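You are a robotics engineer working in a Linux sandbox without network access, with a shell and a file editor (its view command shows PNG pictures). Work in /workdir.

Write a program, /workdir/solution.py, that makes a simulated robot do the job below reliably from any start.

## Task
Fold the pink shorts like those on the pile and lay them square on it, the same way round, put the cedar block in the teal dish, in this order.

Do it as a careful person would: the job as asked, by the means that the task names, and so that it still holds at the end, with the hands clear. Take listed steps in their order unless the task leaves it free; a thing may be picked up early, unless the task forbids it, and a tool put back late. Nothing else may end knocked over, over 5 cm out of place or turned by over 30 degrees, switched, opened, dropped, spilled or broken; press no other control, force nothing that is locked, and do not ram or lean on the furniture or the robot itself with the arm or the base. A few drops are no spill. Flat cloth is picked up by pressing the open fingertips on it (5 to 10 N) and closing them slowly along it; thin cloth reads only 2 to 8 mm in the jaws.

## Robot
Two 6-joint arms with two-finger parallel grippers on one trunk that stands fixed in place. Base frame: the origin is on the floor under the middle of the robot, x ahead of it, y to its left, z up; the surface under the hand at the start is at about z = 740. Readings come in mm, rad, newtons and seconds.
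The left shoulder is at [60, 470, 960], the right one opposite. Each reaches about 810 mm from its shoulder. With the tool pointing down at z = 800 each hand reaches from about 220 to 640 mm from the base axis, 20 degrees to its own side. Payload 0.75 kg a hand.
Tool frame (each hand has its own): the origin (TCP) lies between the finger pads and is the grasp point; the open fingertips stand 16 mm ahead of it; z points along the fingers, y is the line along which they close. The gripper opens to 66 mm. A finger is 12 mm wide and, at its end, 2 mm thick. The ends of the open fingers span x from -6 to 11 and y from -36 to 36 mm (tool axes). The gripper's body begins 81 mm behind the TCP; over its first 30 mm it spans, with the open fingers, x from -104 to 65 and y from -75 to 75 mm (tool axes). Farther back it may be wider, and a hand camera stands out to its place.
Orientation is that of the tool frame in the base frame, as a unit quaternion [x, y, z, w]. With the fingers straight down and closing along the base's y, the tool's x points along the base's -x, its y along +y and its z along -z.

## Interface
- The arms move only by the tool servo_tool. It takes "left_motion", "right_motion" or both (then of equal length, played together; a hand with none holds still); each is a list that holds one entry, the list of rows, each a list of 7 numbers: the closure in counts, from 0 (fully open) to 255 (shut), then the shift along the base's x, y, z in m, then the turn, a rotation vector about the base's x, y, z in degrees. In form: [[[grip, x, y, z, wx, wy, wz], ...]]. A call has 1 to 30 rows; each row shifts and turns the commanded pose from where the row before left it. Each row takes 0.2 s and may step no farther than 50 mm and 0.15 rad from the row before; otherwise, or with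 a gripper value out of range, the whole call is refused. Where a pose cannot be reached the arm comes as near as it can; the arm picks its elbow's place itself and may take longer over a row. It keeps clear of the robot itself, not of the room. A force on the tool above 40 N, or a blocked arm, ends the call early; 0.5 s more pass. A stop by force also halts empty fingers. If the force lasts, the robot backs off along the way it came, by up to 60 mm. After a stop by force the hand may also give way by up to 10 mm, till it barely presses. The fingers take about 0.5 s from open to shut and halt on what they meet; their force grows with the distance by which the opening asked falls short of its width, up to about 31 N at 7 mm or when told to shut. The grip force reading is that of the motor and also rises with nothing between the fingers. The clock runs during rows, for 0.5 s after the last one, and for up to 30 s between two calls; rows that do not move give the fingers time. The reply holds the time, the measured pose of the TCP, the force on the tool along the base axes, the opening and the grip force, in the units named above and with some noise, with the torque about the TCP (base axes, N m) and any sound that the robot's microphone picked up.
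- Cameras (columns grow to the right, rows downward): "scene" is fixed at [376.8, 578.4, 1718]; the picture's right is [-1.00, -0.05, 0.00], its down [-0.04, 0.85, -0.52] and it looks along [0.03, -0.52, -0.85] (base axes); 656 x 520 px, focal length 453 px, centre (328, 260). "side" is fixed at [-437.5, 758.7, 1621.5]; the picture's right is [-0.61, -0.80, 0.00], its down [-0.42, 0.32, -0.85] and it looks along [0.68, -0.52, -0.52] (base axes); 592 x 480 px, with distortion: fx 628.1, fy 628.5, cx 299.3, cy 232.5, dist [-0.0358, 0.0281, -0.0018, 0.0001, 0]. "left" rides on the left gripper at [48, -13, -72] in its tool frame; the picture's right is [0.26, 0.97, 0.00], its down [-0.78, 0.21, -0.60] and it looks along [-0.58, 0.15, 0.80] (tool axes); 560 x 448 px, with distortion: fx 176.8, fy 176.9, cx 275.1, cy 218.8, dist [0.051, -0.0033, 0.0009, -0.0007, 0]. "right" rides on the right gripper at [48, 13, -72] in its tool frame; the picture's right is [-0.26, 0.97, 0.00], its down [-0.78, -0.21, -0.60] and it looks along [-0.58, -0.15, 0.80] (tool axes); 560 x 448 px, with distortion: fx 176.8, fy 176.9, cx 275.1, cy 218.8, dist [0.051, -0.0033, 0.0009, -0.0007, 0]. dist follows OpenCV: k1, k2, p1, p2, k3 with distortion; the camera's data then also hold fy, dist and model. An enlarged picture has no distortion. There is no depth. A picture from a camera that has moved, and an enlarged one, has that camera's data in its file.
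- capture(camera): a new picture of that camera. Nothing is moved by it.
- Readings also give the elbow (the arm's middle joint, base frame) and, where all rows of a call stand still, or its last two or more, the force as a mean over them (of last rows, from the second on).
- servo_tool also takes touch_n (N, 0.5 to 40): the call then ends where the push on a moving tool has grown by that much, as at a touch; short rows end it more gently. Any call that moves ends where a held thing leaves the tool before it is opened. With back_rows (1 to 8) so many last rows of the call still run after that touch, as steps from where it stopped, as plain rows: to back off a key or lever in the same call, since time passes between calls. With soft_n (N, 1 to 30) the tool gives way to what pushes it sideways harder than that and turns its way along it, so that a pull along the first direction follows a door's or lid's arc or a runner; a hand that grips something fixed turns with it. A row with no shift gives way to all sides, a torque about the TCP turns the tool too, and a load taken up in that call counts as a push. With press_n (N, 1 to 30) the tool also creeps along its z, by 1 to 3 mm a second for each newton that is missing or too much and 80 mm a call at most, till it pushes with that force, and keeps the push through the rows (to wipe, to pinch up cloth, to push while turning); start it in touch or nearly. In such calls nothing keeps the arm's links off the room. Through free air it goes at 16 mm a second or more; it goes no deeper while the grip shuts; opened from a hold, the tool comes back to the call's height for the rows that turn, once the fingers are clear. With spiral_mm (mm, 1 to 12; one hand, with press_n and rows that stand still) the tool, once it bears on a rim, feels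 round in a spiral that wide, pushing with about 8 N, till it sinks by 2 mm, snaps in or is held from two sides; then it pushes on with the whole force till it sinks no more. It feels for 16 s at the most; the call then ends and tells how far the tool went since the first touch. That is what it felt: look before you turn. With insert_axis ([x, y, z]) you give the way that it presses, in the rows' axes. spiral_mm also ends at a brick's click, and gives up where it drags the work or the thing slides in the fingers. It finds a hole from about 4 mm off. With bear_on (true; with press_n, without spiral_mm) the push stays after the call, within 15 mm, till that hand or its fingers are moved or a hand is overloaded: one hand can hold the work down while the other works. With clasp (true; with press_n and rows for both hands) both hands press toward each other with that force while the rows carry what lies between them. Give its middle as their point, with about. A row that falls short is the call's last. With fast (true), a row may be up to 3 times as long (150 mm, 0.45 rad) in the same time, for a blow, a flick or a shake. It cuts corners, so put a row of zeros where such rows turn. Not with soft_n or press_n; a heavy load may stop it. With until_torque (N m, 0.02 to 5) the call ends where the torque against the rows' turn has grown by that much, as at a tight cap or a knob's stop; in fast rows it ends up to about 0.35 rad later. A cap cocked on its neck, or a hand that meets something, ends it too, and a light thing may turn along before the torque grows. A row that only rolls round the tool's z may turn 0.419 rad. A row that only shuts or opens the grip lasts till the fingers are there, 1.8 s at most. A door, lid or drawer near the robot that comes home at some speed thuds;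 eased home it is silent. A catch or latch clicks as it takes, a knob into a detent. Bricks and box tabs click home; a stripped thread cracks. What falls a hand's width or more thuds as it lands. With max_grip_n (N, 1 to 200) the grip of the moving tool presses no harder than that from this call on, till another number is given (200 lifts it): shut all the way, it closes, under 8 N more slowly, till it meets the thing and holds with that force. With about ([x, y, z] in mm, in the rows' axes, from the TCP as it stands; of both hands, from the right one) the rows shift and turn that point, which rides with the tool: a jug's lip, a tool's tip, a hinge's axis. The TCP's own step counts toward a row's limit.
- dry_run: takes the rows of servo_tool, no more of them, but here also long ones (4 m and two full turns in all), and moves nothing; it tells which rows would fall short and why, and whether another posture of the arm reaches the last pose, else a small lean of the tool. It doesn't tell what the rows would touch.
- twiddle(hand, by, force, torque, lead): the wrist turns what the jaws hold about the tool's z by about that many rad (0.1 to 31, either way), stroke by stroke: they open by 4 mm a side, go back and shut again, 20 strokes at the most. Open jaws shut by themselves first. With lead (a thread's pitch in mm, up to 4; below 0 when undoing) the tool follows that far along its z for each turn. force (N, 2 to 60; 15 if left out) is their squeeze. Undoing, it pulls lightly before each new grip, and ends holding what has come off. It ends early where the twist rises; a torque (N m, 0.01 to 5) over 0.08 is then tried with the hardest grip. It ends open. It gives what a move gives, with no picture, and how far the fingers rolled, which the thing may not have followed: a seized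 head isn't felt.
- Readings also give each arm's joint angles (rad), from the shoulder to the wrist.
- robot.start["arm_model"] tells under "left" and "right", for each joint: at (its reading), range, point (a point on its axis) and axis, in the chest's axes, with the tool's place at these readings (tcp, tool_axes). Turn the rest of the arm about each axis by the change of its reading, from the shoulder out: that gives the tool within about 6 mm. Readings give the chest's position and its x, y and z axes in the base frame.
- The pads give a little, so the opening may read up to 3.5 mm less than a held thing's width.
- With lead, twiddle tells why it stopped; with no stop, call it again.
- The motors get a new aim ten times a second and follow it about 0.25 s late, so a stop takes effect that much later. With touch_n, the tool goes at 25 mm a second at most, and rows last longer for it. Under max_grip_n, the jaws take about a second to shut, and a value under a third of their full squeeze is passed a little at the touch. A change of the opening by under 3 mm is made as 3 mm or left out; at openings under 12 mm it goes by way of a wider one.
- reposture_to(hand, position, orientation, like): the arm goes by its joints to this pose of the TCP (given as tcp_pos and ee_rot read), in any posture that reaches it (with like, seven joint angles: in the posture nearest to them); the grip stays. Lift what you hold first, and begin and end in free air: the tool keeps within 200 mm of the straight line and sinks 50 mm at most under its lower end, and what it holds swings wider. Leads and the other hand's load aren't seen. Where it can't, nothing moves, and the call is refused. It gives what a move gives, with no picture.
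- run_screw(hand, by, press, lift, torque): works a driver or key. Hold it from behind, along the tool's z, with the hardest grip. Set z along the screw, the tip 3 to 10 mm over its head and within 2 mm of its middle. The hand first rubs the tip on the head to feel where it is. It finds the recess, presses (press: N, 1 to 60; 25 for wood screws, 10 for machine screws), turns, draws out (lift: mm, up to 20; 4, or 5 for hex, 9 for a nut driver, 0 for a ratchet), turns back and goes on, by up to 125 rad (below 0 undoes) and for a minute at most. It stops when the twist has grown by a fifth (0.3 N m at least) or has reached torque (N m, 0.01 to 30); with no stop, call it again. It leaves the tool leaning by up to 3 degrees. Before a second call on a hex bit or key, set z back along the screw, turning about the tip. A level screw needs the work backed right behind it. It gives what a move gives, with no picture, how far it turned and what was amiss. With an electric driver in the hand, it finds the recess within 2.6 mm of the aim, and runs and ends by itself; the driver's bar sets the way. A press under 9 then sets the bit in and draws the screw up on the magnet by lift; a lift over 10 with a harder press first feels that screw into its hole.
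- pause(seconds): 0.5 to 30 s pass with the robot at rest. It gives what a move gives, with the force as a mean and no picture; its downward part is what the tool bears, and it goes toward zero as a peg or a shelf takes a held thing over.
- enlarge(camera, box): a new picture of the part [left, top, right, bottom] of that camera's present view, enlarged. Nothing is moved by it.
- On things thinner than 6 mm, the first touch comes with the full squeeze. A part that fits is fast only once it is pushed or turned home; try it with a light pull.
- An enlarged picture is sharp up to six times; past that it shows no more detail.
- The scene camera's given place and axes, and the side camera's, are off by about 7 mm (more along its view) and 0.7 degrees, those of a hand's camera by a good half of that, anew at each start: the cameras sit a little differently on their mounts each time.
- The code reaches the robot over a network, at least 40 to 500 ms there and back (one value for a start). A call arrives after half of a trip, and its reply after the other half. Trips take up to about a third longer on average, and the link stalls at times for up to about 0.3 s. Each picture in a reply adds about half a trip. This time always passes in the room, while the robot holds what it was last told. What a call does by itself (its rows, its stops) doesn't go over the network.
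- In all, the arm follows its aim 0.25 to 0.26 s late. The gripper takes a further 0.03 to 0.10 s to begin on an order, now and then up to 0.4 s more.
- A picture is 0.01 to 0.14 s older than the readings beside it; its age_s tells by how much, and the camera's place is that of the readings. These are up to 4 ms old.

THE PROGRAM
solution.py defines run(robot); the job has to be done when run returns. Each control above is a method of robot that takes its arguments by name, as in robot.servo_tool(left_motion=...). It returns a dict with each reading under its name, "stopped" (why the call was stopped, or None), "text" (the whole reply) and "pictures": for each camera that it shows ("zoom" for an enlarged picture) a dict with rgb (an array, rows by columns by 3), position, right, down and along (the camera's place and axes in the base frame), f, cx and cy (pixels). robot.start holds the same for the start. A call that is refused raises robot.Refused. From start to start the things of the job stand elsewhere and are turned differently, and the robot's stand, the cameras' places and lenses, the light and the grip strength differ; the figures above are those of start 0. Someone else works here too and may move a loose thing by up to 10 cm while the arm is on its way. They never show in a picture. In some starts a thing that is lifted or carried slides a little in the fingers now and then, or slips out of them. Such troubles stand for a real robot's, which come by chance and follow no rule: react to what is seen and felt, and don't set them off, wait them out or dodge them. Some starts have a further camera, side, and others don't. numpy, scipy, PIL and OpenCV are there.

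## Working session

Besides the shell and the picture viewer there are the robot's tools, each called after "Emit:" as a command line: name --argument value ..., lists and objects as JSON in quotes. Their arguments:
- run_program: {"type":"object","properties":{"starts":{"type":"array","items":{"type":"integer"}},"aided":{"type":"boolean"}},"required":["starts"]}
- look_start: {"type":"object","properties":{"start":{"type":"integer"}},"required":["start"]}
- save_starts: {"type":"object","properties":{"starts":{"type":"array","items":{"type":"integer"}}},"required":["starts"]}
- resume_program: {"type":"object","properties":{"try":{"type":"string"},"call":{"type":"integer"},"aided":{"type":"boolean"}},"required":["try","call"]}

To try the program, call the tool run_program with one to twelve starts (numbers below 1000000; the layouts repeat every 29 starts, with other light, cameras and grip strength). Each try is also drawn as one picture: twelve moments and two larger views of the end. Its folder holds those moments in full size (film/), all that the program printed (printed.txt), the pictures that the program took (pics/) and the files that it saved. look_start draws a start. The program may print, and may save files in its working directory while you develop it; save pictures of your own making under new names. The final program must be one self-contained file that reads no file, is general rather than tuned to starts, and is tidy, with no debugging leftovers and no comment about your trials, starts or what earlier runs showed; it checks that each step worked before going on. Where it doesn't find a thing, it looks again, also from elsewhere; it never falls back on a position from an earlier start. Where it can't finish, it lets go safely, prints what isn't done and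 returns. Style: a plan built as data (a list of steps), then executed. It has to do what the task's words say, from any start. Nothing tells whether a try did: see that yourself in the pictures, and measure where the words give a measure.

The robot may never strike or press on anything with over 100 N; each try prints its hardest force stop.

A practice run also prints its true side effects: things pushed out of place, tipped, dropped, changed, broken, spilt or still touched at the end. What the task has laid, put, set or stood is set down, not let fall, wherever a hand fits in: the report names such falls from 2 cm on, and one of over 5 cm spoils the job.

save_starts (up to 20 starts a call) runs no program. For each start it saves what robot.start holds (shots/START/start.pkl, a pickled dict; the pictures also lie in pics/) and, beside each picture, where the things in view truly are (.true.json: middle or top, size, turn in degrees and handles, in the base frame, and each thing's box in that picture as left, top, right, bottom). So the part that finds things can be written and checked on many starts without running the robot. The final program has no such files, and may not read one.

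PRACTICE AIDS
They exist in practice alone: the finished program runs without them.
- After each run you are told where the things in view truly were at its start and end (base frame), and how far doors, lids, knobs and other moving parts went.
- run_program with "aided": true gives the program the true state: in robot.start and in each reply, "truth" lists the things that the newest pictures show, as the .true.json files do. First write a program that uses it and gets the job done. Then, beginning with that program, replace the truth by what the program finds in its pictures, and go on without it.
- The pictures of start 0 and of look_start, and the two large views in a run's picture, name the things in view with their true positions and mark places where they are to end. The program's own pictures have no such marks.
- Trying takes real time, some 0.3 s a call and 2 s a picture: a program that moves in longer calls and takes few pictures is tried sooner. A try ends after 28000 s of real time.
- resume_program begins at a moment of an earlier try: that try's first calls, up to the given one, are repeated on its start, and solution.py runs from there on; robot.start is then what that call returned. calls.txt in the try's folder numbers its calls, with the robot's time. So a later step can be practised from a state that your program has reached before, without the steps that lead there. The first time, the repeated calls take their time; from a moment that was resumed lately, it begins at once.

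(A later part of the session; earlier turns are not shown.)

View /workdir/dev/v.png

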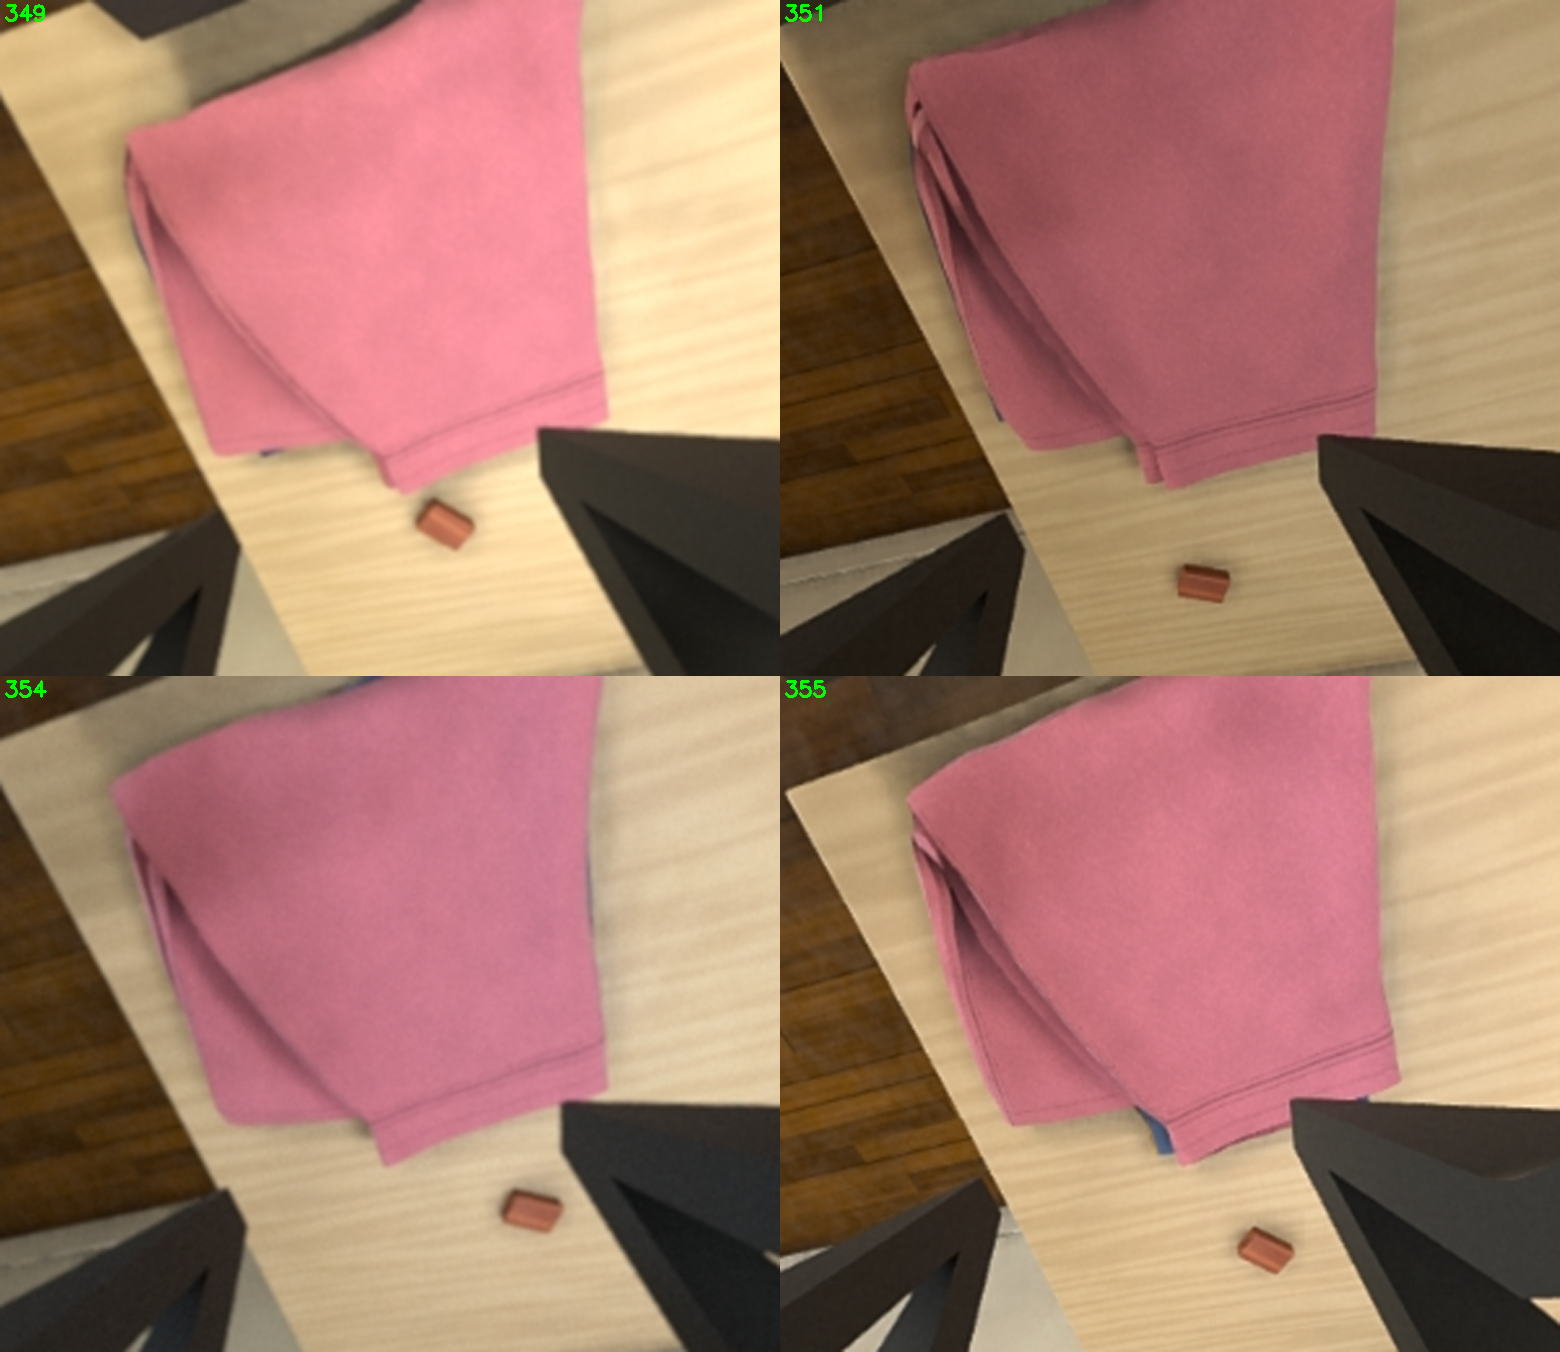

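View /workdir/runs/053_start346/film.png

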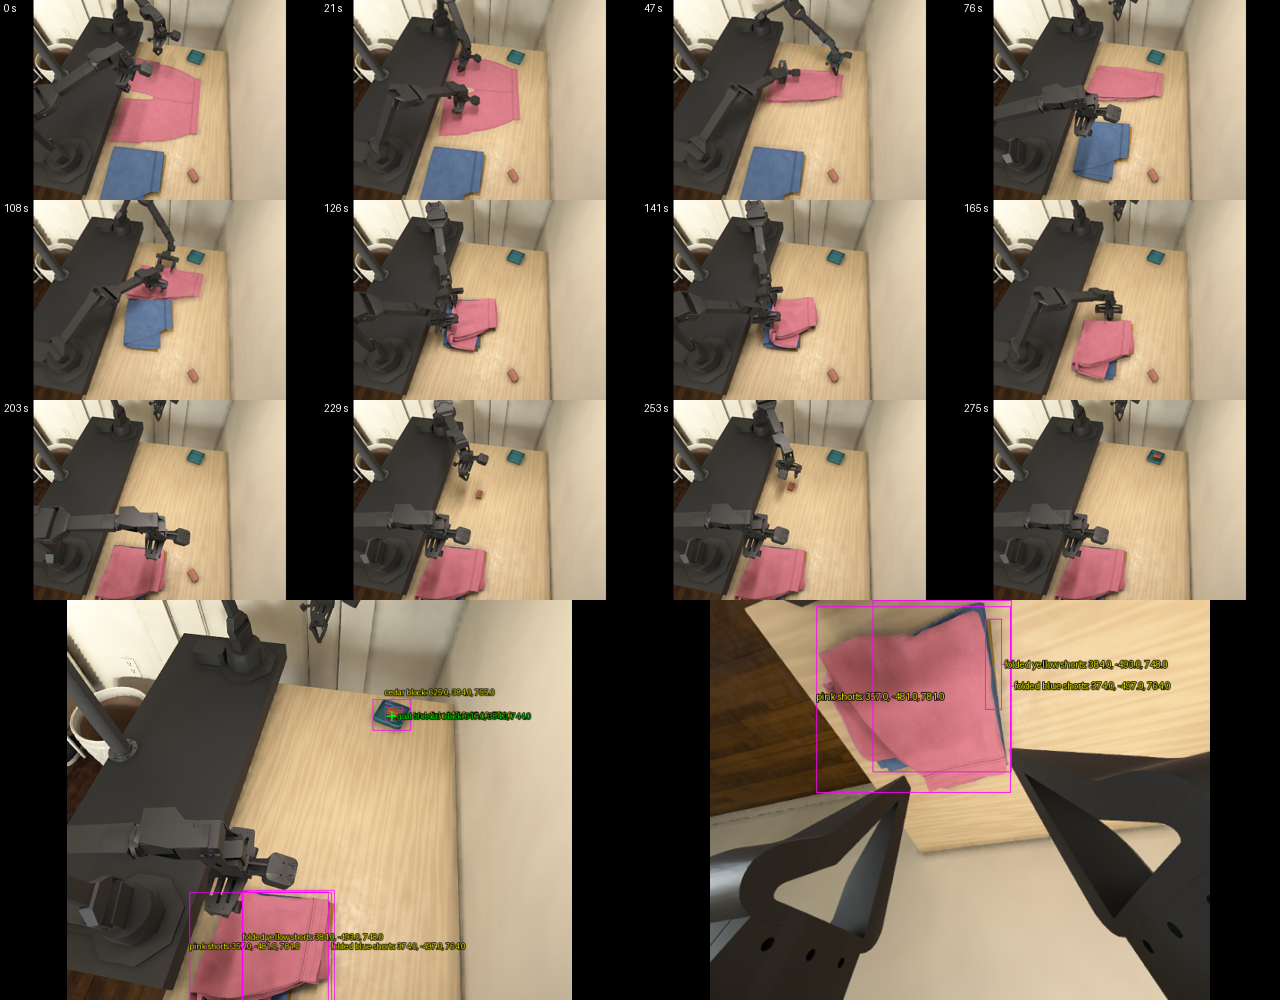

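```bash
cd /workdir; sed -n 420,830p solution.py
```

```text
        now = {hand: (*self.sent[hand], self.opening[hand]) for hand in HANDS if any(hand in point for point in way)}
        for point in way:
            goal = {**now, **{hand: (*point[hand], now[hand][2])[:3] for hand in point}}
            turns = {hand: (goal[hand][1] * now[hand][1].inv()).as_rotvec() for hand in now}
            count = int(np.ceil(max(1, *(np.linalg.norm(goal[hand][0] - now[hand][0]) / step for hand in now),
                                    *(np.linalg.norm(turns[hand]) / 0.14 for hand in now))))
            for share in np.arange(1, count + 1) / count:
                yield {hand: (tip + share * (goal[hand][0] - tip), Rot.from_rotvec(share * turns[hand]) * tool,
                              opening + share * (goal[hand][2] - opening)) for hand, (tip, tool, opening) in now.items()}
            now = goal

    def rows(self, states):
        """The arguments of servo_tool that lead through these states."""
        rows = {hand: [] for hand in states[0]}
        for state in states:
            for hand, (tip, tool, opening) in state.items():
                last_tip, last_tool = self.sent[hand]
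                shift = tip - last_tip - tool.apply(TCP_TO_TIP * UP) + last_tool.apply(TCP_TO_TIP * UP)
                rows[hand].append([float(np.clip(255 * (1 - opening / OPEN), 0, 255)), *(shift / 1000).tolist(),
                                   *(tool * last_tool.inv()).as_rotvec(degrees=True).tolist()])
                self.sent[hand] = (tip, tool)
        return {hand + "_motion": [rows[hand]] for hand in rows}

    def move(self, *way, step=46.0, **options):
        """Go through the waypoints. Returns whether the hands got to the last one."""
        way = [{hand: (*self.as_read(hand, tip, tool), *opening) for hand, (tip, tool, *opening) in point.items()} for point in way]
        missed = 0.0
        while way and missed < 20:
            states = list(self.states(way, step))
            self.reading = self.robot.servo_tool(**self.rows(states[:30]), **options)
            short = re.findall(r"(left|right) hand out of reach.*?row (\d+).*?short by ([\d.]+) mm and ([\d.]+)", self.reading["text"])
            done = int(short[0][1]) if short else min(30, len(states))
            for hand, (tip, tool, opening) in states[done - 1].items():
                self.sent[hand], self.opening[hand] = (tip, tool), opening
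            if self.reading["stopped"]:
                self.sent.update({hand: self.read(hand) for hand in states[0]})
                return False
            for hand, _, gap, angle in short:       # the command stays where the arm could get to
                (tip, tool), (read_tip, read_tool) = self.sent[hand], self.read(hand)
                share = min(1.0, float(gap) / (np.linalg.norm(read_tip - tip) + 1e-6))
                self.sent[hand] = (tip + share * (read_tip - tip), read_tool if float(angle) else tool)
                missed += float(gap) + 100 * float(angle)
            way = states[done:]
        return missed < 20

    def travel(self, point):
        """Go to a waypoint in free air; a wound-up arm that can't is first brought back into its starting posture."""
        start = self.robot.start
        if self.move(point):
            return True
        for hand in point:
            if np.linalg.norm(self.tip(hand) - point[hand][0]) > 35:
                self.reading = self.robot.reposture_to(hand=hand, position=start[hand + "_tcp_pos"],
                                                       orientation=start[hand + "_ee_rot"], like=start[hand + "_joint angles"])
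                self.sent[hand] = self.read(hand)
        return self.move(point)

    def grip(self, hands, opening, **options):
        return self.move({hand: (*self.aim(hand), opening) for hand in hands}, **options)

    def settle(self, point):
        """Take out most of what the soft joints trail sideways behind this waypoint; returns it so corrected."""
        return {hand: (tip + 0.8 * (tip - self.tip(hand)) * [1, 1, 0], *rest) for hand, (tip, *rest) in point.items()}

    def press(self, spots, depth):
        """Come down on the spots (waypoints for the fingertips) till the soft joints have given way by depth."""
        def above(point, height):
            return {hand: (tip + (height + heel(tool)) * UP, tool, *rest) for hand, (tip, tool, *rest) in point.items()}

        def heel(tool):
            return max(tool.apply([-11.0, 0.0, 0.0])[2], tool.apply([6.0, 0.0, 0.0])[2])

        if not self.move(above(spots, 50), above(spots, 12)):
            return False
        depths = {hand: depth + np.clip(self.tip(hand)[2] - self.aim(hand)[0][2] - 4, 0, 6) for hand in spots}
        spots = self.settle(spots)
        self.move(above(spots, 3), above(spots, -depth / 2), above(spots, -depth))
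        for _ in range(3):
            lacks = {hand: depths[hand] + self.aim(hand)[0][2] - self.tip(hand)[2] for hand in spots}
            if max(lacks.values()) < 1.5:
                break
            self.move({hand: self.shifted([hand], -min(lack + 1, 7) * UP)[hand] for hand, lack in lacks.items() if lack > 0})
        return all(self.tip(hand)[2] < spots[hand][0][2] + 22 for hand in spots)

    def level(self, hand):
        """Roll a hand that the push has tipped sideways, so that both its fingers bear alike."""
        across = self.true(hand, self.read(hand))[1].apply([0.0, 1.0, 0.0])
        tipped = np.clip(np.degrees(np.arcsin(across[2])), -1.5, 2.5)
        if abs(tipped) > 0.25:
            tip, tool = self.aim(hand)
            self.move({hand: (tip, turn(-1.2 * tipped, np.cross(across, UP)) * tool)})

    def pinch(self, spots, depth, first=OPEN, levelled=None):
        """Gather flat cloth between the fingers; a part stroke to the opening first deepens the catch."""
        if not self.press(spots, depth):
            return False
        if levelled:
            self.level(levelled)
        if first < OPEN:
            down, up = self.shifted(spots, 0), self.shifted(spots, 40 * UP)
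            self.grip(spots, first)
            self.move(up, step=25)
            self.move({hand: (*up[hand], OPEN) for hand in spots})
            self.move(down, step=15)
        self.grip(spots, 0.0, max_grip_n=28)
        return True


class Eyes:
    """Finds things. The first survey learns each camera's error; each later one tells where the fingertips truly are."""

    def __init__(self, robot, arms):
        self.robot, self.arms = robot, arms
        self.fixed = [camera for camera in ("scene", "side") if camera in robot.start["pictures"]]
        self.errors = {camera: np.zeros(6) for camera in (*HANDS, *self.fixed)}
        self.pictures = []

    def picture(self, camera):
        data = self.robot.capture(camera=camera)["pictures"][camera]
        if camera in self.fixed:
            return Picture(camera, data, self.errors[camera])
        return Picture(camera, data, self.errors[camera] + self.arms.joint_error(camera), self.arms.read(camera)[0])

    def look(self, hands):
        return [self.picture(camera) for camera in (*hands, *self.fixed)]

    def calibrate(self, shape):
        pictures = self.look(HANDS)
        doubts = [(3.0, 5.0) if picture.camera in HANDS else (0.5, 5.0) for picture in pictures]
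        pose, share = fit_outline(shape, rough_pose(shape, pictures)[0], pictures, doubts, (45, 30, 18, 10, 7))
        if share < 0.7:
            return None
        self.errors = {picture.camera: picture.error for picture in pictures}
        for hand in HANDS:
            self.arms.calibrate(hand, self.errors[hand])
            self.errors[hand] = self.errors[hand] - self.arms.joint_error(hand)
        self.correct_hands(pictures)
        return pose

    def correct_hands(self, pictures):
        """What a hand's camera shows beyond the joints' offsets holds for that hand till the next sighting."""
        seen = {picture.camera: picture.error for picture in pictures}
        for hand in HANDS:
            self.arms.rest[hand] = (seen[hand] - self.arms.joint_error(hand)) * [1, 1, 1, 1, 1, 0] if hand in seen else np.zeros(6)

    def find(self, shape, pictures, near=None, least=0.5):
        """The pose of the shape in these pictures, or None."""
        pose, match = rough_pose(shape, pictures, near)
        doubts = [(0.7, 3.0) if picture.camera in HANDS else (0.1, 1.0) for picture in pictures]
        windows = (40, 25, 14, 8) if shape.colour == "pink" else (20, 12, 7)
        pose, share = fit_outline(shape, pose, pictures, doubts, windows)
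        return pose if match > 0.2 and share >= least else None

    def sight(self, shape, hands, near=None, least=0.5):
        """Find the shape, and learn from it where these hands truly are in their present posture."""
        self.pictures = self.look(hands)
        pose = self.find(shape, self.pictures, near, least)
        if pose is not None:
            self.correct_hands(self.pictures)
        return pose


# ---------------------------------------------------------------- the job

class Failed(Exception):
    """A step that cannot be made good."""


CLOTH = TABLE + 2
NEAR_PINCH, FAR_PINCH = 62 - LENGTH, -48.0      # where the middle line is taken, in the shorts' frame
CROSS = 22 - PILE_SIZE[0]                       # where the cross line is taken
PART_STROKE, RIDGE = 36.0, 44.0                 # the first stroke there, and the length of cloth that the pinch gathers
HANG = 17 - CROSS - RIDGE                       # how far the shorts hang down from the cross line
LET_GO = 42 - PILE_SIZE[0] / 2                  # where on the pile the hands end, as the fold reaches past them
STANDOFF = np.array([12.0, 28.0])               # how far short of that they first stop
# The hands' way onto the pile: how far ahead of its end, how high, and how far pitched.
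LAYING = [(201, HANG + 55, 45), (226, HANG + 20, 45), (221, HANG - 20, 45), (113, HANG / 2, 36), (20, 34, 15), (0, 22, 10)]
# Where the laid shorts are measured: the side of the pile, the stretch along it, the height of the cloth's silhouette
# as seen from within and from without, the margin to keep (more for the hem's drooping corner), and the weight.
EDGES = [(90, (-10, 70), (20, 3), 4, 1.0), (90, (-135, -30), (20, 3), 4, 1.0), (-90, (-70, 90), (14, 2), 7, 1.4),
         (0, (60, 150), (18, 12), 4, 1.0), (0, (-40, 50), (22, 14), 4, 1.0)]
OUTWARD = np.arange(-60, 80)                    # how far beyond a side of the pile is looked
TRUNK = 173.0                                   # the front of the robot
LONGEST_PUSH, PILE_GYRATION = 190.0, 150.0
DISH_CLEAR = 350.0                              # how far to the left the dish leaves room for the shorts
RELAY = (410.0, 0.0)                            # where the block passes from the right hand to the left one
HOME = {LEFT: (np.array([340.0, 420.0, 1020.0]), attitude(), OPEN),
        RIGHT: (np.array([340.0, -420.0, 1020.0]), attitude(), OPEN)}
OUT_OF_VIEW = {LEFT: (np.array([215.0, 600.0, 910.0]), attitude(), OPEN),
               RIGHT: (np.array([215.0, -680.0, 910.0]), attitude(), OPEN)}


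def inward(tip, yaw):
    """The upright attitude, leaning away from the robot's trunk as far as it takes to clear it."""
    return attitude(yaw, -np.clip((300 - tip[0]) / 3.5, 0, 18))


class Job:
    """Each step returns whether it has worked."""

    def __init__(self, robot):
        self.arms = Arms(robot)
        self.eyes = Eyes(robot, self.arms)
        self.viewpoint = np.array([330.0, 210.0, 1060.0])
        self.shorts = self.work_place = self.line = self.spots = self.span = self.drawn_in = None
        self.fold_edge = self.holds = self.target = self.short = self.offset = None
        self.least_hold, self.tolerances, self.misses = 4.2, [6.5, 7.5, np.inf], 0
        self.pile = self.pile_home = self.dish = self.dish_home = self.held_at = None
        self.pile_shape, self.push_level = PILE, TABLE + 6

    def overlook(self):
        self.arms.move({LEFT: (self.viewpoint, attitude(), OPEN), RIGHT: (self.viewpoint * [1, -1, 1], attitude(), OPEN)})

    def change_viewpoint(self):
        self.viewpoint = self.viewpoint + [25, 0, -20]

    def survey(self):
        self.overlook()
        self.shorts = self.eyes.calibrate(SHORTS)
        if self.shorts is None:
            return False
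        self.dish = self.dish_home = self.look_for(DISH, LEFT, here=True)
        self.work_place = Frame(0.75 * Frame(*self.shorts[:3]).at(NEAR_PINCH, 0)[0] + 49, 44, 6)
        return True

    # ---- sliding the dish

    def slide_dish(self, y):
        """Bear on the floor of the dish and slide it sideways to y, unless it is there already."""
        arms = self.arms
        if abs(self.dish[1] - y) > 20:
            tool = attitude(*self.pointing(LEFT, np.array([self.dish[0], min(self.dish[1], y)])))
            dish = self.hover(LEFT, DISH, self.dish, tool)
            if dish is not None and arms.press({LEFT: (at_height(dish, TABLE + 4), tool, 30.0)}, depth=8):
                arms.move(arms.shifted([LEFT], [0, y - dish[1] + np.sign(y - dish[1]) * 6, 0]), step=15)
            arms.move(arms.lifted([LEFT], 90 * UP))
            self.dish = self.look_for(DISH, LEFT, self.dish)
        return abs(self.dish[1] - y) <= 20

    def clear_dish(self):
        return self.slide_dish(max(self.dish[1], DISH_CLEAR))

    def return_dish(self):
        return self.dish is None or self.dish_home[1] > DISH_CLEAR - 20 or self.slide_dish(self.dish_home[1])

    # ---- folding the shorts in half

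    def slide(self, frames, u, aparts):
        """Bear on both halves of the flat shorts, u along them, and lead the hands from frame to frame."""
        arms = self.arms
        way = [{hand: (frame.at(u, v, CLOTH), inward(frame.at(u, abs(v)), frame.yaw))
                for hand, v in ((LEFT, left), (RIGHT, -right))} for frame, (left, right) in zip(frames, aparts)]
        arms.move({hand: (tip + 110 * UP, tool, OPEN) for hand, (tip, tool) in way[0].items()})
        slid = arms.press(way[0], depth=9)
        if slid:
            extra = {hand: arms.aim(hand)[0] - way[0][hand][0] for hand in HANDS}
            slid = arms.move({hand: (tip + extra[hand], tool) for hand, (tip, tool) in way[1].items()}, step=14)
        arms.move(arms.shifted(HANDS, [10, 0, 50]))
        return slid

    def see_flat(self):
        self.overlook()
        self.shorts = self.eyes.sight(SHORTS, HANDS, least=0.35)
        if self.shorts is None:
            raise Failed("the flat shorts are not to be seen")
        shorts = Frame(*self.shorts[:3])
        return Frame(*shorts.at(NEAR_PINCH, 0)[:2], shorts.yaw)

    def centre_shorts(self):
        """Slide the shorts to where both hands reach their middle line."""
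        shorts, goal = Frame(*self.shorts[:3]), self.work_place
        self.slide([Frame(*shorts.at(NEAR_PINCH, 0)[:2], shorts.yaw), goal], 180, [(180, 180), (184, 184)])
        now = self.see_flat()
        return abs(now.x - goal.x) < 35 and abs(now.y - goal.y) < 32 and abs(now.yaw - goal.yaw) < 8

    def join_legs(self):
        """Slide the legs inward till their inner edges meet."""
        shorts = Frame(*self.shorts[:3])
        near = Frame(*shorts.at(NEAR_PINCH, 0)[:2], shorts.yaw)
        gaps = np.array([side * pink_extent(self.eyes.pictures, near, np.arange(-10, 11, 5), side * np.arange(130, -20, -1.5), TABLE + 4)
                         for side in (1, -1)])
        return self.slide([near, near], 26, [gaps + 128, (110, 110)])

    @staticmethod
    def middle_spots(near, far):
        """The hands on the middle line, their fingers closing across it."""
        line = Frame(near[0], near[1], heading(far - near))
        near_tool = within_reach(RIGHT, near, inward(near, line.yaw), line.v, line.u, limits=(8, 3))
        far_tool = within_reach(LEFT, far - 12 * UP, attitude(line.yaw), line.v, UP, ratio=1.7, limits=(46, 18))
        return {RIGHT: (near, near_tool), LEFT: (far, far_tool)}

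    def see_middle(self):
        """Look from close by; returns the pose of the shorts and two places: on the slit between the legs, and on the seam."""
        shorts = Frame(*self.shorts[:3])
        spots = self.middle_spots(shorts.at(NEAR_PINCH, 0, CLOTH), shorts.at(FAR_PINCH, 0, CLOTH))
        for views_left, aside in ((1, [15, -25, 130]), (0, [35, 10, 150])):
            self.arms.move({LEFT: (spots[LEFT][0] + [-70, 60, 150], spots[LEFT][1]),
                            RIGHT: (spots[RIGHT][0] + aside, spots[RIGHT][1])})
            pose = self.eyes.sight(JOINED, HANDS, least=0.35)
            if pose is None:
                continue
            seam = JOINED.place(pose, [(u, 0, 2) for u in np.arange(FAR_PINCH, -150, -3)])
            far = seam[np.argmax(np.linalg.norm((seam - SHOULDER[LEFT])[:, :2], axis=1) < 702)]
            near = JOINED.place(pose, (NEAR_PINCH, 0, 2))
            line = Frame(near[0], near[1], heading(far - near))
            slit = find_slit(self.eyes.pictures[1], line)
            if slit is not None or not views_left:
                return pose, line.at(max(0, 228 - near[0]), slit or 0.0, CLOTH), far
        raise Failed("the shorts are not to be seen with their legs together")

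    def take_middle(self):
        """Pinch the middle line at both ends, and raise the near end to see that both legs come with it."""
        arms = self.arms
        pose, near, far = self.see_middle()
        self.line = line = Frame(near[0], near[1], heading(far - near))
        self.spots = self.middle_spots(near - 3 * line.v, far - 3 * line.v)
        if not arms.pinch(self.spots, depth=12, levelled=RIGHT):
            raise Failed("the middle line of the shorts is out of reach")
        self.span = np.linalg.norm(arms.tip(LEFT) - arms.tip(RIGHT)) + 2
        high, low = at_height(near + [20, 0, 0], 895), at_height(far, 785)
        if not arms.move(self.carry(high, low), step=25):       # the right hand tilts out from under the left arm
            arms.move(*(self.carry(tip, low, right_roll=-22) for tip in (arms.aim(RIGHT)[0], high)), step=25)
        picture = self.eyes.look([RIGHT])[0]
        picture.error = self.eyes.pictures[1].error
        self.drawn_in = np.array([side * (line.local(JOINED.place(pose, (NEAR_PINCH, side * 311, 0)))[1] - pink_extent(
            [picture], line, np.arange(-35, 6, 5), side * np.arange(90, 370, 2), TABLE + 6)) for side in (1, -1)])
        return self.drawn_in.min() >= np.clip(0.42 * self.drawn_in.max(), 26, 42) and arms.holding(HANDS)

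    def spread_legs(self):
        """Lay down what was pinched, stroke each leg that came up smooth from its inner edge, and slide the legs apart."""
        arms, line = self.arms, self.line
        drawn_in = np.clip(self.drawn_in, 0, 110)
        aside = (drawn_in[1] - drawn_in[0]) / 2
        (near, near_tool), (far, far_tool) = self.spots[RIGHT], self.spots[LEFT]
        arms.move({LEFT: (far - 8 * UP, far_tool)}, step=25)
        arms.grip([LEFT], OPEN)
        arms.move(arms.lifted([LEFT], 100 * UP), {LEFT: HOME[LEFT]})
        near = near + aside * line.v
        arms.move({RIGHT: (near, within_reach(RIGHT, near, near_tool, line.u, line.v))}, step=25)
        arms.grip([RIGHT], OPEN)
        arms.move(arms.lifted([RIGHT], 110 * UP))
        for side, slack in zip((1, -1), drawn_in):
            if slack > 30:
                self.slide([line, line], 15, [(outer, 18 - side * aside)[::side] for outer in (225 - slack, 245)])
        self.slide([line, self.work_place], 26, [(125, 125), 170 + np.maximum([-aside, aside], 0)])
        self.see_flat()

    def carry(self, near, far, left_roll=0.0, right_roll=0.0, left_pitch=0.0):
        """The waypoint that holds the middle line taut from near toward far."""
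        near, far = np.array(near, float), np.array(far, float)
        far = near + self.span * (far - near) / np.linalg.norm(far - near)
        now = Frame(0, 0, heading(far - near))
        turns = {LEFT: turn(-left_roll, now.u) * turn(left_pitch, now.v), RIGHT: turn(-right_roll, now.u)}
        return {hand: (tip, within_reach(hand, tip, turns[hand] * turn(now.yaw - self.line.yaw) * self.spots[hand][1], now.u, now.v))
                for hand, tip in ((LEFT, far), (RIGHT, near))}

    def halve(self):
        """Lift till the halves hang together, lay them down sideways and stroke the pinched ridge flat."""
        arms, carry = self.arms, self.carry
        near, far = (self.spots[hand][0] for hand in (RIGHT, LEFT))
        start = np.array([(255, -200, 1003), (565, -85, 940)], float)
        end = np.array([(255, 178, TABLE + 14), (620, 205, TABLE + 14)], float)
        arms.move(carry(at_height(near + [20, 0, 0], 920), at_height(far, 880), 16),
                  carry(at_height(near + [25, 0, 0], 1045), at_height(far, 975), 22),
                  carry(*(start + [0, 0, 35]), 45, 20), step=35)
        if not arms.holding(HANDS):
            raise Failed("the shorts slipped from the fingers")
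        way = [carry(*(start + share * (end - start)), *turns) for share, *turns in
               ((0, 45, 20, 0), (0.3, 38, 20, 11), (0.6, 28, 15, 20), (0.85, 22, 0, 22), (1, 20, 0, 22))]
        if not arms.move(*way, step=44):
            arms.move(way[-1], step=30)
        if max(arms.tip(hand)[2] for hand in HANDS) > TABLE + 60:
            raise Failed("the halved shorts cannot be laid down")
        arms.grip(HANDS, 22.0)
        arms.move(carry(*(end + [[0, 45, 2], [0, 32, 6]]), 20, 0, 22), step=20)
        arms.move(arms.lifted(HANDS, [0, -15, 110]))
        return True

    def see_halved(self):
        """Find the halved shorts: with the fixed cameras, as their raised edges mislead the near ones of the hands."""
        self.arms.travel(HOME)
        self.arms.travel(OUT_OF_VIEW)
        self.shorts = self.eyes.sight(HALVED, [], least=0.4)
        self.arms.travel(HOME)
        if self.shorts is None:
            self.overlook()
            self.shorts = self.eyes.sight(HALVED, HANDS)
        return self.shorts is not None

    # ---- sliding the pile

    def see_pile(self, near):
        """Look down on the pile; once the shorts lie on it, they show where it is."""
        for aside in ([-10, 0], [50, 60], [20, -80]):
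            self.arms.move({RIGHT: (np.array([*np.add([near.x, near.y], aside), 1080.0]), attitude(), OPEN)})
            pose = self.eyes.sight(self.pile_shape, [RIGHT], least=0.4)
            if pose is not None:
                self.pile = Frame(*pose)
                return
        raise Failed("the pile is not to be seen")

    def push(self, end, contact, outward):
        """Push the pile to the frame end with the shut fingers, low on the place contact of the side that faces outward."""
        arms, pile = self.arms, self.pile
        normal = turn(outward).apply([1.0, 0.0, 0.0])[:2]

        def point(share, clear, height):
            frame = Frame(*(np.array([pile.x, pile.y, pile.yaw]) * (1 - share) + np.array([end.x, end.y, end.yaw]) * share))
            tip = frame.at(*(contact + clear * normal), height)
            tool = attitude(frame.yaw + abs(outward), 12 if outward < 0 else -12)
            tool = turn(np.clip((300 - tip[0]) / 3.5, 0, 18), frame.v) * tool
```

```bash
cd /workdir; sed -n 830,1236p solution.py
```

```text
            tool = turn(np.clip((300 - tip[0]) / 3.5, 0, 18), frame.v) * tool
            return {RIGHT: (tip, within_reach(RIGHT, tip, tool, frame.v, frame.u), 0.0)}

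        level = self.push_level
        height = level + (6 if outward > 0 else -3)
        going = arms.move(point(0, 46, height + 150), point(0, 42, height + 20), point(0, 28, height), step=40)
        for share, clear in ((0, 18), (1 / 3, -5), (2 / 3, -5), (1, -5)):
            z = arms.tip(RIGHT)[2]
            going = going and z < height + 17
            height = np.clip(height + 0.6 * (level - z), z - 10, level + 15)
            going = going and arms.move(point(share, clear, height), step=20)
        if arms.reading["stopped"]:         # keep the fingertips farther from the table from now on
            self.push_level = min(level + 2, TABLE + 10)
        away = turn(end.yaw + outward).apply([1.0, 0.0, 0.0])
        arms.move(arms.lifted([RIGHT], 25 * away + 10 * UP), arms.lifted([RIGHT], 40 * away + 150 * UP))
        self.see_pile(end)

    def push_aside(self, goal):
        """One push toward goal, on the place of the pile's side that also turns it as needed."""
        pile = self.pile
        way = np.array([goal.x - pile.x, goal.y - pile.y, goal.yaw - pile.yaw])
        way /= np.ceil(abs(way[1]) / LONGEST_PUSH)
        middle = Frame(0, 0, pile.yaw + way[2] / 2)
        ahead, across = middle.local(way)
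        ahead, side = np.clip(ahead, *np.array([-0.45, 0.45]) * abs(across)), -np.sign(across)
        end = Frame(*Frame(pile.x, pile.y, middle.yaw).at(ahead, across)[:2], pile.yaw + way[2])
        u = (PILE_GYRATION ** 2 * np.radians(way[2]) + side * 155 * ahead) / across
        u = np.clip(u, max(-85, 250 - pile.at(0, side * 155)[0]), 90 if side > 0 else 40)
        v = 170.0 if side > 0 else -10 + np.interp(u, PILE.corners[[0, -1, -2], 0], PILE.corners[[0, -1, -2], 1])
        self.push(end, np.array([u, v]), 90 * side)

    def push_back(self, distance):
        """One push toward the robot, as near the middle of the pile's far side as the block leaves room."""
        pile, places = self.pile, np.arange(-25.0, 111.0)
        block = self.eyes.find(BLOCK, self.eyes.pictures)
        if block is not None and pile.local(block)[0] < 250:
            places = places[np.abs(places - pile.local(block)[1]) > 52]
        self.push(Frame(*pile.at(-distance, 0)[:2], pile.yaw), np.array([163.0, places[np.abs(places - 12).argmin()]]), 0)

    def nearest(self, pile):
        """How near to the robot the pile's outline comes if it lies like this."""
        return self.pile_shape.place([pile.x, pile.y, pile.yaw], self.pile_shape.corners)[:, 0].min()

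    def move_pile(self, goal, least_x=0.0, most_beyond=17.0):
        """Push till the pile is at goal and all of it beyond least_x; only a zigzag takes it away from the robot."""
        for _ in range(7):
            pile = self.pile
            beside, beyond = abs(goal.y - pile.y), max(0, pile.x - goal.x)
            if np.hypot(beside / 22, beyond / most_beyond) < 1:
                if self.nearest(pile) > min(least_x, self.nearest(goal) - 6):
                    return True
                self.push_aside(Frame(pile.x + 15, pile.y + 55, goal.yaw))
            elif beside > min(beyond, 22):
                self.push_aside(goal)
            else:
                self.push_back(beyond)
        return False

    def fetch_pile(self):
        """Slide the pile to where both hands reach over it."""
        self.see_pile(Frame(360, -460, 0))
        home = self.pile_home = self.pile_home or self.pile
        x = min(392, home.x + 0.25 * abs(home.y + 200))
        goal = Frame(x, 0, np.interp(x, [358, 392], [4, 10]))
        clear = goal.local(HALVED.place(self.shorts, HALVED.points))[:, 1].min() - 14 - PILE_SIZE[1] / 2
        goal.y = np.clip(clear / goal.v[1], -250, -200)
        return self.move_pile(goal)

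    def return_pile(self):
        """Slide the pile back, leaving a gap between it and the robot's trunk."""
        home = self.pile_home
        if home is None:
            return True
        gap = np.clip(TRUNK + 14 - min(home.x - PILE_SIZE[0] / 2 - 9, self.nearest(home)), 0, 30)
        self.move_pile(Frame(home.x + gap, home.y - 7, home.yaw), TRUNK + 7, min(17, 39 - gap))
        return np.hypot(self.pile.x - home.x, self.pile.y - home.y) < 45 and abs(self.pile.yaw - home.yaw) < 25

    # ---- folding the shorts across, onto the pile

    @staticmethod
    def across(frame, tips, pitch=0.0):
        """The waypoint with both hands on a line across the frame, closing along its u."""
        tilt = turn(-pitch, frame.v)
        return {hand: (tip, within_reach(hand, tip, tilt * tool, frame.v, tilt.apply(frame.u), ratio=1.5))
                for hand, tool, tip in zip(HANDS, (attitude(frame.yaw - 90, 36), attitude(frame.yaw + 90)), tips)}

    def see_cross_line(self):
        """Find the line on which the halved shorts are to fold, and the two places on it that the hands will hold."""
        if not self.see_halved():
            return False
        shorts = Frame(*self.shorts[:3])
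        self.fold_edge = shorts.local(HALVED.place(self.shorts, [(0, 0, 0), (CROSS, -17, 0)]))[:, 1]
        slant = np.clip(self.fold_edge.max() / 7 - 2, -4, 1)         # swings the hem out to the pile's width
        self.line = Frame(*shorts.at(CROSS, 0)[:2], shorts.yaw + slant)
        self.holds = np.array([self.fold_edge[1] - 54, -240.0])
        return True

    def on_cross_line(self, z, pitch=0.0):
        return self.across(self.line, self.line.at(np.zeros(2), self.holds, z), pitch)

    def take_across(self):
        """Pinch the cross line with each hand that is still empty, and raise it to feel that both layers are held."""
        arms, line, spots = self.arms, self.line, self.on_cross_line(CLOTH)
        tip = spots[RIGHT][0]
        spots[RIGHT] = (tip, within_reach(RIGHT, tip, attitude(line.yaw + 90), line.u, line.v, ratio=9))
        empty = [arms.opening[hand] > 0 for hand in HANDS]
        if not arms.pinch({hand: spots[hand] for hand in compress(HANDS, empty)}, depth=10, first=PART_STROKE):
            raise Failed("the cross line of the shorts is out of reach")
        self.holds = np.where(empty, line.local([arms.tip(hand) for hand in HANDS])[:, 1] + [-1.5, 1.5], self.holds)
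        arms.move(self.on_cross_line(785), step=25)
        return arms.holding(HANDS, self.least_hold)

    def loosen(self):
        """Lower the cross line again; a hand that holds too little lets go, to pinch farther in."""
        arms = self.arms
        weak = [not arms.holding([hand], self.least_hold) for hand in HANDS]
        arms.move(self.on_cross_line(CLOTH + 2), step=25)
        arms.grip(compress(HANDS, weak), OPEN)
        arms.move(arms.lifted(compress(HANDS, weak), 60 * UP))
        self.holds = self.holds + np.multiply(weak, [-14, 14])
        self.least_hold -= 1.2

    def raise_across(self):
        """Lift the cross line till both ends of the shorts hang down from it."""
        self.arms.move(self.on_cross_line(800), self.on_cross_line(1090 - RIDGE, 25), step=35)
        self.target, self.short = self.pile, STANDOFF
        self.holds = self.holds + (PILE_SIZE[1] - self.fold_edge.max()) / 2 + 11
        if not self.arms.holding(HANDS):
            raise Failed("the shorts slipped from the fingers")
        return True

    def over_pile(self, ahead, height, pitch, left_higher=0.0, opening=0.0):
        """The waypoint with the hands this far ahead of the end of their way, and this high over the pile."""
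        tips = self.target.at(LET_GO + self.short + ahead, self.holds, PILE_TOP + height) + np.outer([left_higher, 0], UP)
        return {hand: (*point, opening) for hand, point in self.across(self.target, tips, pitch).items()}

    def way_left(self, frame):
        return frame.local([self.arms.tip(hand) for hand in HANDS])[:, 0] - LET_GO

    def scan_side(self, scene, colour, side, stretch, heights):
        """Strips that run outward over one side of the pile: their places along it, and what the picture shows on them."""
        frame, half = Frame(self.pile.x, self.pile.y, self.pile.yaw + side), PILE_SIZE[abs(side) // 90 % 2] / 2
        z = PILE_TOP + np.interp(frame.local(scene.place)[0] - half, (-60, 60), heights)
        strips = np.arange(*stretch, 3)
        return strips, evidence([scene], frame.at(*np.meshgrid(half + OUTWARD, strips), z), colour)

    def follow_pile(self):
        """Allow for it if the shorts have dragged the top of the pile along."""
        blue = self.scan_side(self.eyes.look(())[0], "blue", 180, (-140, 111), (-2, -15))[1][:, OUTWARD > -35].cumsum(1)
        ends = OUTWARD[OUTWARD > -35][blue.argmax(1)][blue.max(1) > 12] + 4
        if len(ends) >= 8 and np.median(ends) > 11:
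            dragged = 0.85 * np.median(ends)
            self.pile = Frame(*self.pile.at(-dragged, 0)[:2], self.pile.yaw)
            self.pile_home = Frame(*self.pile_home.at(-dragged / 2, 0)[:2], self.pile_home.yaw)

    def see_offset(self):
        """The shift along u and v and the turn (rad) by which the held shorts lie off the pile.

        Their near edge is hidden, but the hands that hold it tell where it is.
        """
        scene = self.eyes.look(())[0]
        rows = [(1, 0, -v, way + 2) for v, way in zip(self.holds, self.way_left(self.pile))] + [(0, 0.5, 0, 0)]
        for side, stretch, heights, margin, weight in EDGES:
            strips, seen = self.scan_side(scene, "pink", side, stretch, heights)
            ends = seen.cumsum(1).argmax(1)
            in_sight = np.mean([(strip[end + 6:end + 36] < 0).any() for strip, end in zip(seen, ends)])
            best = np.argsort(ends)[-2]
            if in_sight > 0.6 or OUTWARD[ends[best]] > 0:
                rows.append(weight * np.array([*turn(side).apply([1, 0, 0])[:2], -strips[best], OUTWARD[ends[best]] + margin]))
        rows = np.array(rows)
        return np.linalg.lstsq(rows[:, :3], rows[:, 3], rcond=None)[0]

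    def lay_on_pile(self):
        """Draw the hanging shorts over the pile from its far edge, and pull them on till they lie on it."""
        arms, over = self.arms, self.over_pile
        arms.move(*(over(*point) for point in LAYING[:2]), step=35)
        arms.move(*(over(*point) for point in LAYING[2:]), step=30)
        if not arms.holding(HANDS):
            raise Failed("the shorts slipped from the fingers")
        self.follow_pile()
        for pulls_left in range(7, -1, -1):
            ahead, left, angle = self.offset = self.see_offset()
            lacks = np.clip(np.minimum(ahead - angle * self.holds, self.way_left(self.pile) + 18), 0, 14)
            if lacks.max() < 3 or not pulls_left:
                break
            self.short = self.short - lacks
            arms.move(over(*LAYING[-1]), step=12)
        self.short = self.way_left(self.target)
        return max(abs(ahead), abs(left)) + 100 * abs(angle) < self.tolerances.pop(0)

    def take_back(self):
        """Peel the shorts off the pile again, and shift the way of the hands by as much as they lay off."""
        self.arms.move(*(self.over_pile(*point) for point in LAYING[-2::-1]), step=30)
        ahead, left, angle = self.offset
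        self.target = Frame(*self.target.at(-ahead, -left)[:2], self.target.yaw - np.degrees(angle))
        self.short = self.short + STANDOFF

    def let_go(self):
        """Open the fingers, draw them out of the fold and pat it flat."""
        arms, over = self.arms, self.over_pile
        arms.move(over(0, 22, 10), over(0, 22, 10, 0, 20))
        back = np.clip((300 - min(arms.tip(hand)[0] for hand in HANDS)) / 3, 0, 16)     # keeps the hands off the trunk
        arms.move(over(-14, 26, 7, 12, OPEN), over(-22, 46, 2, 20, OPEN), over(-40, 70, -2 - back / 2, 20, OPEN), step=10)
        arms.move(over(-52, 52 + back / 2, -6 - back, 14, OPEN), over(-52, 15 + back / 2, -6 - back, 0, OPEN), step=20)
        arms.move({**arms.lifted([LEFT], [0, 20, 100]), **arms.lifted([RIGHT], 100 * UP)})
        return True

    def see_packet(self):
        """Trace the outline of the folded shorts: it tells how they lie, and from now on where the pile is."""
        pile = self.pile
        self.arms.travel({LEFT: HOME[LEFT], RIGHT: (np.array([pile.x - 45, pile.y + 10, 1100.0]), attitude(4, -3), OPEN)})
        pictures, top = self.eyes.look([RIGHT]), PILE_TOP + 14
        rays = [Frame(pile.x, pile.y, angle) for angle in range(360, 0, -6)]
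        corners = pile.local([ray.at(0, pink_extent(pictures, ray, np.arange(-4, 5, 2), np.arange(70.0, 270.0), top)) for ray in rays])
        self.pile_shape = Shape("pink", raised(corners, top - TABLE), top - TABLE - 6, PILE.yaws)
        beyond = np.array([corners.max(0), -corners.min(0)]) - PILE_SIZE / 2
        if beyond.max() > 15 or beyond.min() < -25:
            print(f"The folded shorts seem to lie up to {np.abs(beyond).max():.0f} mm off the pile's edges.")
        return beyond.min() > -70

    # ---- the block

    def look_for(self, shape, hand, near=None, here=False):
        """Find a small thing with this hand's camera, from above where it was last seen or else from the hand's side."""
        side = np.sign(SHOULDER[hand][1])
        views = [(view, attitude()) for view in ((470, 400 * side, 1020), (430, 150 * side, 1050), (480, 560 * side, 980))]
        if here:
            views.insert(0, self.arms.aim(hand))
        elif near is not None:
            behind = (min(near[0] - 60, 520), near[1], 960), attitude()
            above = at_height(near, 900), attitude(*self.pointing(hand, near, 18))      # looks past what the fingers hold
            views = ([above, behind] if self.arms.opening[hand] == 0 else [behind, above]) + views
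        for view, tool in views:
            self.arms.travel({hand: reachable(hand, np.array(view, float), tool)})
            pose = self.eyes.find(shape, self.eyes.look([hand]))
            if pose is not None:
                return pose
        raise Failed(f"the {shape.colour} thing is not to be seen")

    @staticmethod
    def block_grasp(hand, block, least_lean):
        """The fingertips' spot, yaw and lean for the best grip on the block: across its width, else along its length."""
        turns = np.concatenate([np.arange(-32, 33, 8), 90 + np.arange(-6, 7, 6)])
        turns, leans, short = np.reshape(np.meshgrid(np.append(turns, turns + 180), np.arange(least_lean, 49, 3.0), [0, 12]), (3, -1))
        yaws = (block[2] + turns + 180) % 360 - 180
        tools = np.array([attitude(yaw, lean).as_matrix() for yaw, lean in zip(yaws, leans)])
        ahead = np.stack([np.cos(np.radians(yaws)), np.sin(np.radians(yaws)), 0 * yaws], -1)
        spots = at_height(block, TABLE + 8) + (leans / 10 - short)[:, None] * ahead
        space = np.minimum(room(hand, spots, tools), room(hand, spots + 60 * UP, tools))
        askew, lengthwise = np.abs((turns + 45) % 90 - 45), np.abs(turns % 180 - 90) < 45
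        cost = np.maximum(leans, 2 * leans - 36) + 1.5 * askew + 90 * lengthwise + 3 * short + 3 * np.maximum(0, 8 - space)
        cost[(space < -14) | (np.abs(yaws - heading(block[:2] - SHOULDER[hand][:2])) > 110)] = np.inf
        best = cost.argmin()
        if np.isinf(cost[best]):
            raise Failed("the block is out of reach")
        return spots[best], yaws[best], leans[best]

    @staticmethod
    def pointing(hand, spot, least_lean=0.0):
        """The yaw and lean with which this hand reaches a spot on the table: straight out if it can, else turned inward."""
        out, tip = heading(spot[:2] - SHOULDER[hand][:2]), at_height(spot, TABLE + 30)
        ways = [(out - np.sign(SHOULDER[hand][1]) * aside, lean) for lean in np.arange(least_lean, 49, 3) for aside in range(0, 91, 5)]
        return next((way for way in ways if room(hand, tip, attitude(*way).as_matrix()) > 14), (out, 48))

    def hover(self, hand, shape, pose, tool, height=110):
        """Bring the hand over a small thing and look again; returns where it is now, or None if it has been moved."""
        tip = at_height(pose, TABLE + height) + 60 * tool.apply(-UP) * [1, 1, 0]
        self.arms.move({hand: (tip, tool)})
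        pictures = self.eyes.look([hand])
        seen = self.eyes.find(shape, pictures, near=(*pose[:2], 160), least=0.3 if shape is DISH else 0.5)
        if seen is None or np.linalg.norm(seen[:2] - pose[:2]) > 25:
            return None
        self.eyes.correct_hands(pictures)
        return seen

    def take_block(self, hand, block, least_lean):
        """Grip the block; returns the lean of the hand if it holds it, else None."""
        arms = self.arms
        arms.grip([hand], OPEN)
        _, first_yaw, lean = self.block_grasp(hand, block, least_lean)
        block = self.hover(hand, BLOCK, block, attitude(first_yaw, lean))
        if block is None:
            return None
        spot, yaw, lean = self.block_grasp(hand, block, least_lean)
        tool = attitude(yaw, lean)
        if abs(yaw - first_yaw) > 30 and self.hover(hand, BLOCK, block, tool) is None:
            return None
        spot = spot + tool.apply([0, (0, 3, -3)[self.misses % 3], 0])
        above = {hand: (spot + 32 * UP, tool)}
        arms.move({hand: (spot + 80 * UP, tool)}, above)
        lower = arms.settle(above)[hand][0] - (32 + 0.5 * (arms.tip(hand)[2] - above[hand][0][2])) * UP
        if arms.move({hand: (lower, tool)}, step=12) and TABLE + 15 < arms.tip(hand)[2] < TABLE + 22:
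            arms.move(arms.shifted([hand], -min(arms.tip(hand)[2] - spot[2], 14) * UP), step=12)
        if arms.tip(hand)[2] < TABLE + 18:
            if arms.grip([hand], 0.0, max_grip_n=25) and arms.holding([hand], 16):
                self.held_at = arms.tip(hand)[2] - TABLE
                return lean
        self.misses += 1
        arms.grip([hand], OPEN)
        arms.move(arms.shifted([hand], 90 * UP))
        return None

    def set_block(self, hand, spot, tool):
        """Set the block down on the spot, unless it slips out on the way there."""
        arms = self.arms
        above = {hand: (spot + (self.held_at + 35) * UP + 6 * tool.apply(UP) * [1, 1, 0], tool)}
        arrived = arms.holding([hand], 16) and (arms.move(above) or arms.holding([hand], 16) and arms.move(above, step=20))
        if not arms.holding([hand], 16):
            arms.move(arms.lifted([hand], 60 * UP))
            return
        if not arrived:
            raise Failed("the block cannot be brought to its place")
        arms.move({hand: (arms.settle(above)[hand][0] - 37 * UP, tool)}, step=12)
        opening = min(OPEN, max(54, arms.width(hand) + 16))
        if not arms.grip([hand], opening):
            arms.grip([hand], opening)
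        arms.move(arms.shifted([hand], 60 * UP - 40 * tool.apply(UP)))

    def deliver_block(self):
        """The right hand brings the block to the middle of the table, the left one takes it on to the dish."""
        arms, block = self.arms, None
        for _ in range(8):
            hand = RIGHT if block is None or block[1] < -130 else LEFT
            arms.travel({other: HOME[other] for other in HANDS if other != hand})
            block = self.look_for(BLOCK, hand, block)
            if np.abs(Frame(*self.dish).local(block)).max() < 38:
                return True
            if hand != (RIGHT if block[1] < -130 else LEFT):
                continue
            lean = self.take_block(hand, block, 15.0 if hand == RIGHT else self.pointing(LEFT, self.dish)[1])
            if lean is None:
                continue
            arms.move(arms.shifted([hand], 50 * UP))
            if hand == RIGHT:
                corner = self.pile.at(PILE_SIZE[0] / 2 + 55, PILE_SIZE[1] / 2 + 55, TABLE + 58)
                if block[1] < corner[1] and arms.holding([hand], 16):
                    tool = attitude(self.pointing(hand, corner)[0], min(lean, 24))
                    arms.move({hand: (corner, within_reach(hand, corner, tool, turn(25).apply([0, 1, 0]), UP))})
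                spot, tool = at_height(RELAY, TABLE), attitude(88, lean)
            else:
                if arms.holding([hand], 16):
                    dish = self.hover(hand, DISH, self.dish, attitude(*self.pointing(hand, self.dish, min(lean, 24))), 60)
                    self.dish = self.look_for(DISH, hand, self.dish) if dish is None else dish
                spot, tool = at_height(self.dish, TABLE + 4), attitude(*self.pointing(hand, self.dish, lean))
            self.set_block(hand, spot, tool)
            block = arms.tip(hand)
        return False

    # ---- ending

    def clear_hands(self):
        """Lower what is still held, let go of it, and take the hands away."""
        arms = self.arms
        full = [hand for hand in HANDS if arms.opening[hand] == 0 and arms.holding([hand])]
        if full:
            arms.move({hand: reachable(hand, at_height(arms.aim(hand)[0], TABLE + 12), arms.aim(hand)[1]) for hand in full}, touch_n=25)
            arms.grip(full, OPEN)
        arms.move({hand: arms.lifted([hand], max(0, 900 - arms.tip(hand)[2]) * UP)[hand] for hand in HANDS})
        arms.travel(HOME)


def attempt(job, name, step, remedies):
    """Try a step up to three times; if it can't be done, let go and tell why."""
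    try:
        for tries_left in (2, 1, 0):
            if step():
                return True
            if tries_left:
                for remedy in remedies:
                    remedy()
        raise Failed("three tries did not do it")
    except (Failed, job.arms.robot.Refused) as trouble:
        print(f"Could not {name}: {trouble}.")
        job.clear_hands()
        return False


def run(robot):
    job = Job(robot)
    plan = [    # what is to be done, the step that does it and checks it, and what is done before it is tried again
        ("find the shorts and the dish", job.survey, [job.change_viewpoint]),
        ("slide the dish aside if it is in the way", job.clear_dish, []),
        ("slide the shorts within reach of both hands", job.centre_shorts, []),
        ("bring the legs together", job.join_legs, [job.see_flat]),
        ("take the shorts by their middle line", job.take_middle, [job.spread_legs, job.join_legs]),
        ("fold the shorts in half", job.halve, []),
        ("find the halved shorts", job.see_halved, [job.change_viewpoint]),
        ("slide the pile within reach of both hands", job.fetch_pile, []),
        ("find the cross line of the shorts", job.see_cross_line, []),
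        ("take the shorts by their cross line", job.take_across, [job.loosen]),
        ("fold the shorts across", job.raise_across, []),
        ("lay the shorts square on the pile", job.lay_on_pile, [job.take_back]),
        ("let go of the shorts", job.let_go, []),
        ("check the folded shorts", job.see_packet, []),
        ("slide the pile back to its place", job.return_pile, []),
        ("slide the dish back to its place", job.return_dish, []),
        ("put the block in the dish", job.deliver_block, []),
    ]
    undone, stuck = [], False
    for name, step, remedies in plan:
        puts_back = step in (job.return_pile, job.return_dish)      # these are done whatever went before
        if (stuck and not puts_back) or not attempt(job, name, step, remedies):
            undone.append(name)
            stuck = stuck or not puts_back
    job.clear_hands()
    if undone:
        print("Not done: " + "; ".join(undone) + ".")
```

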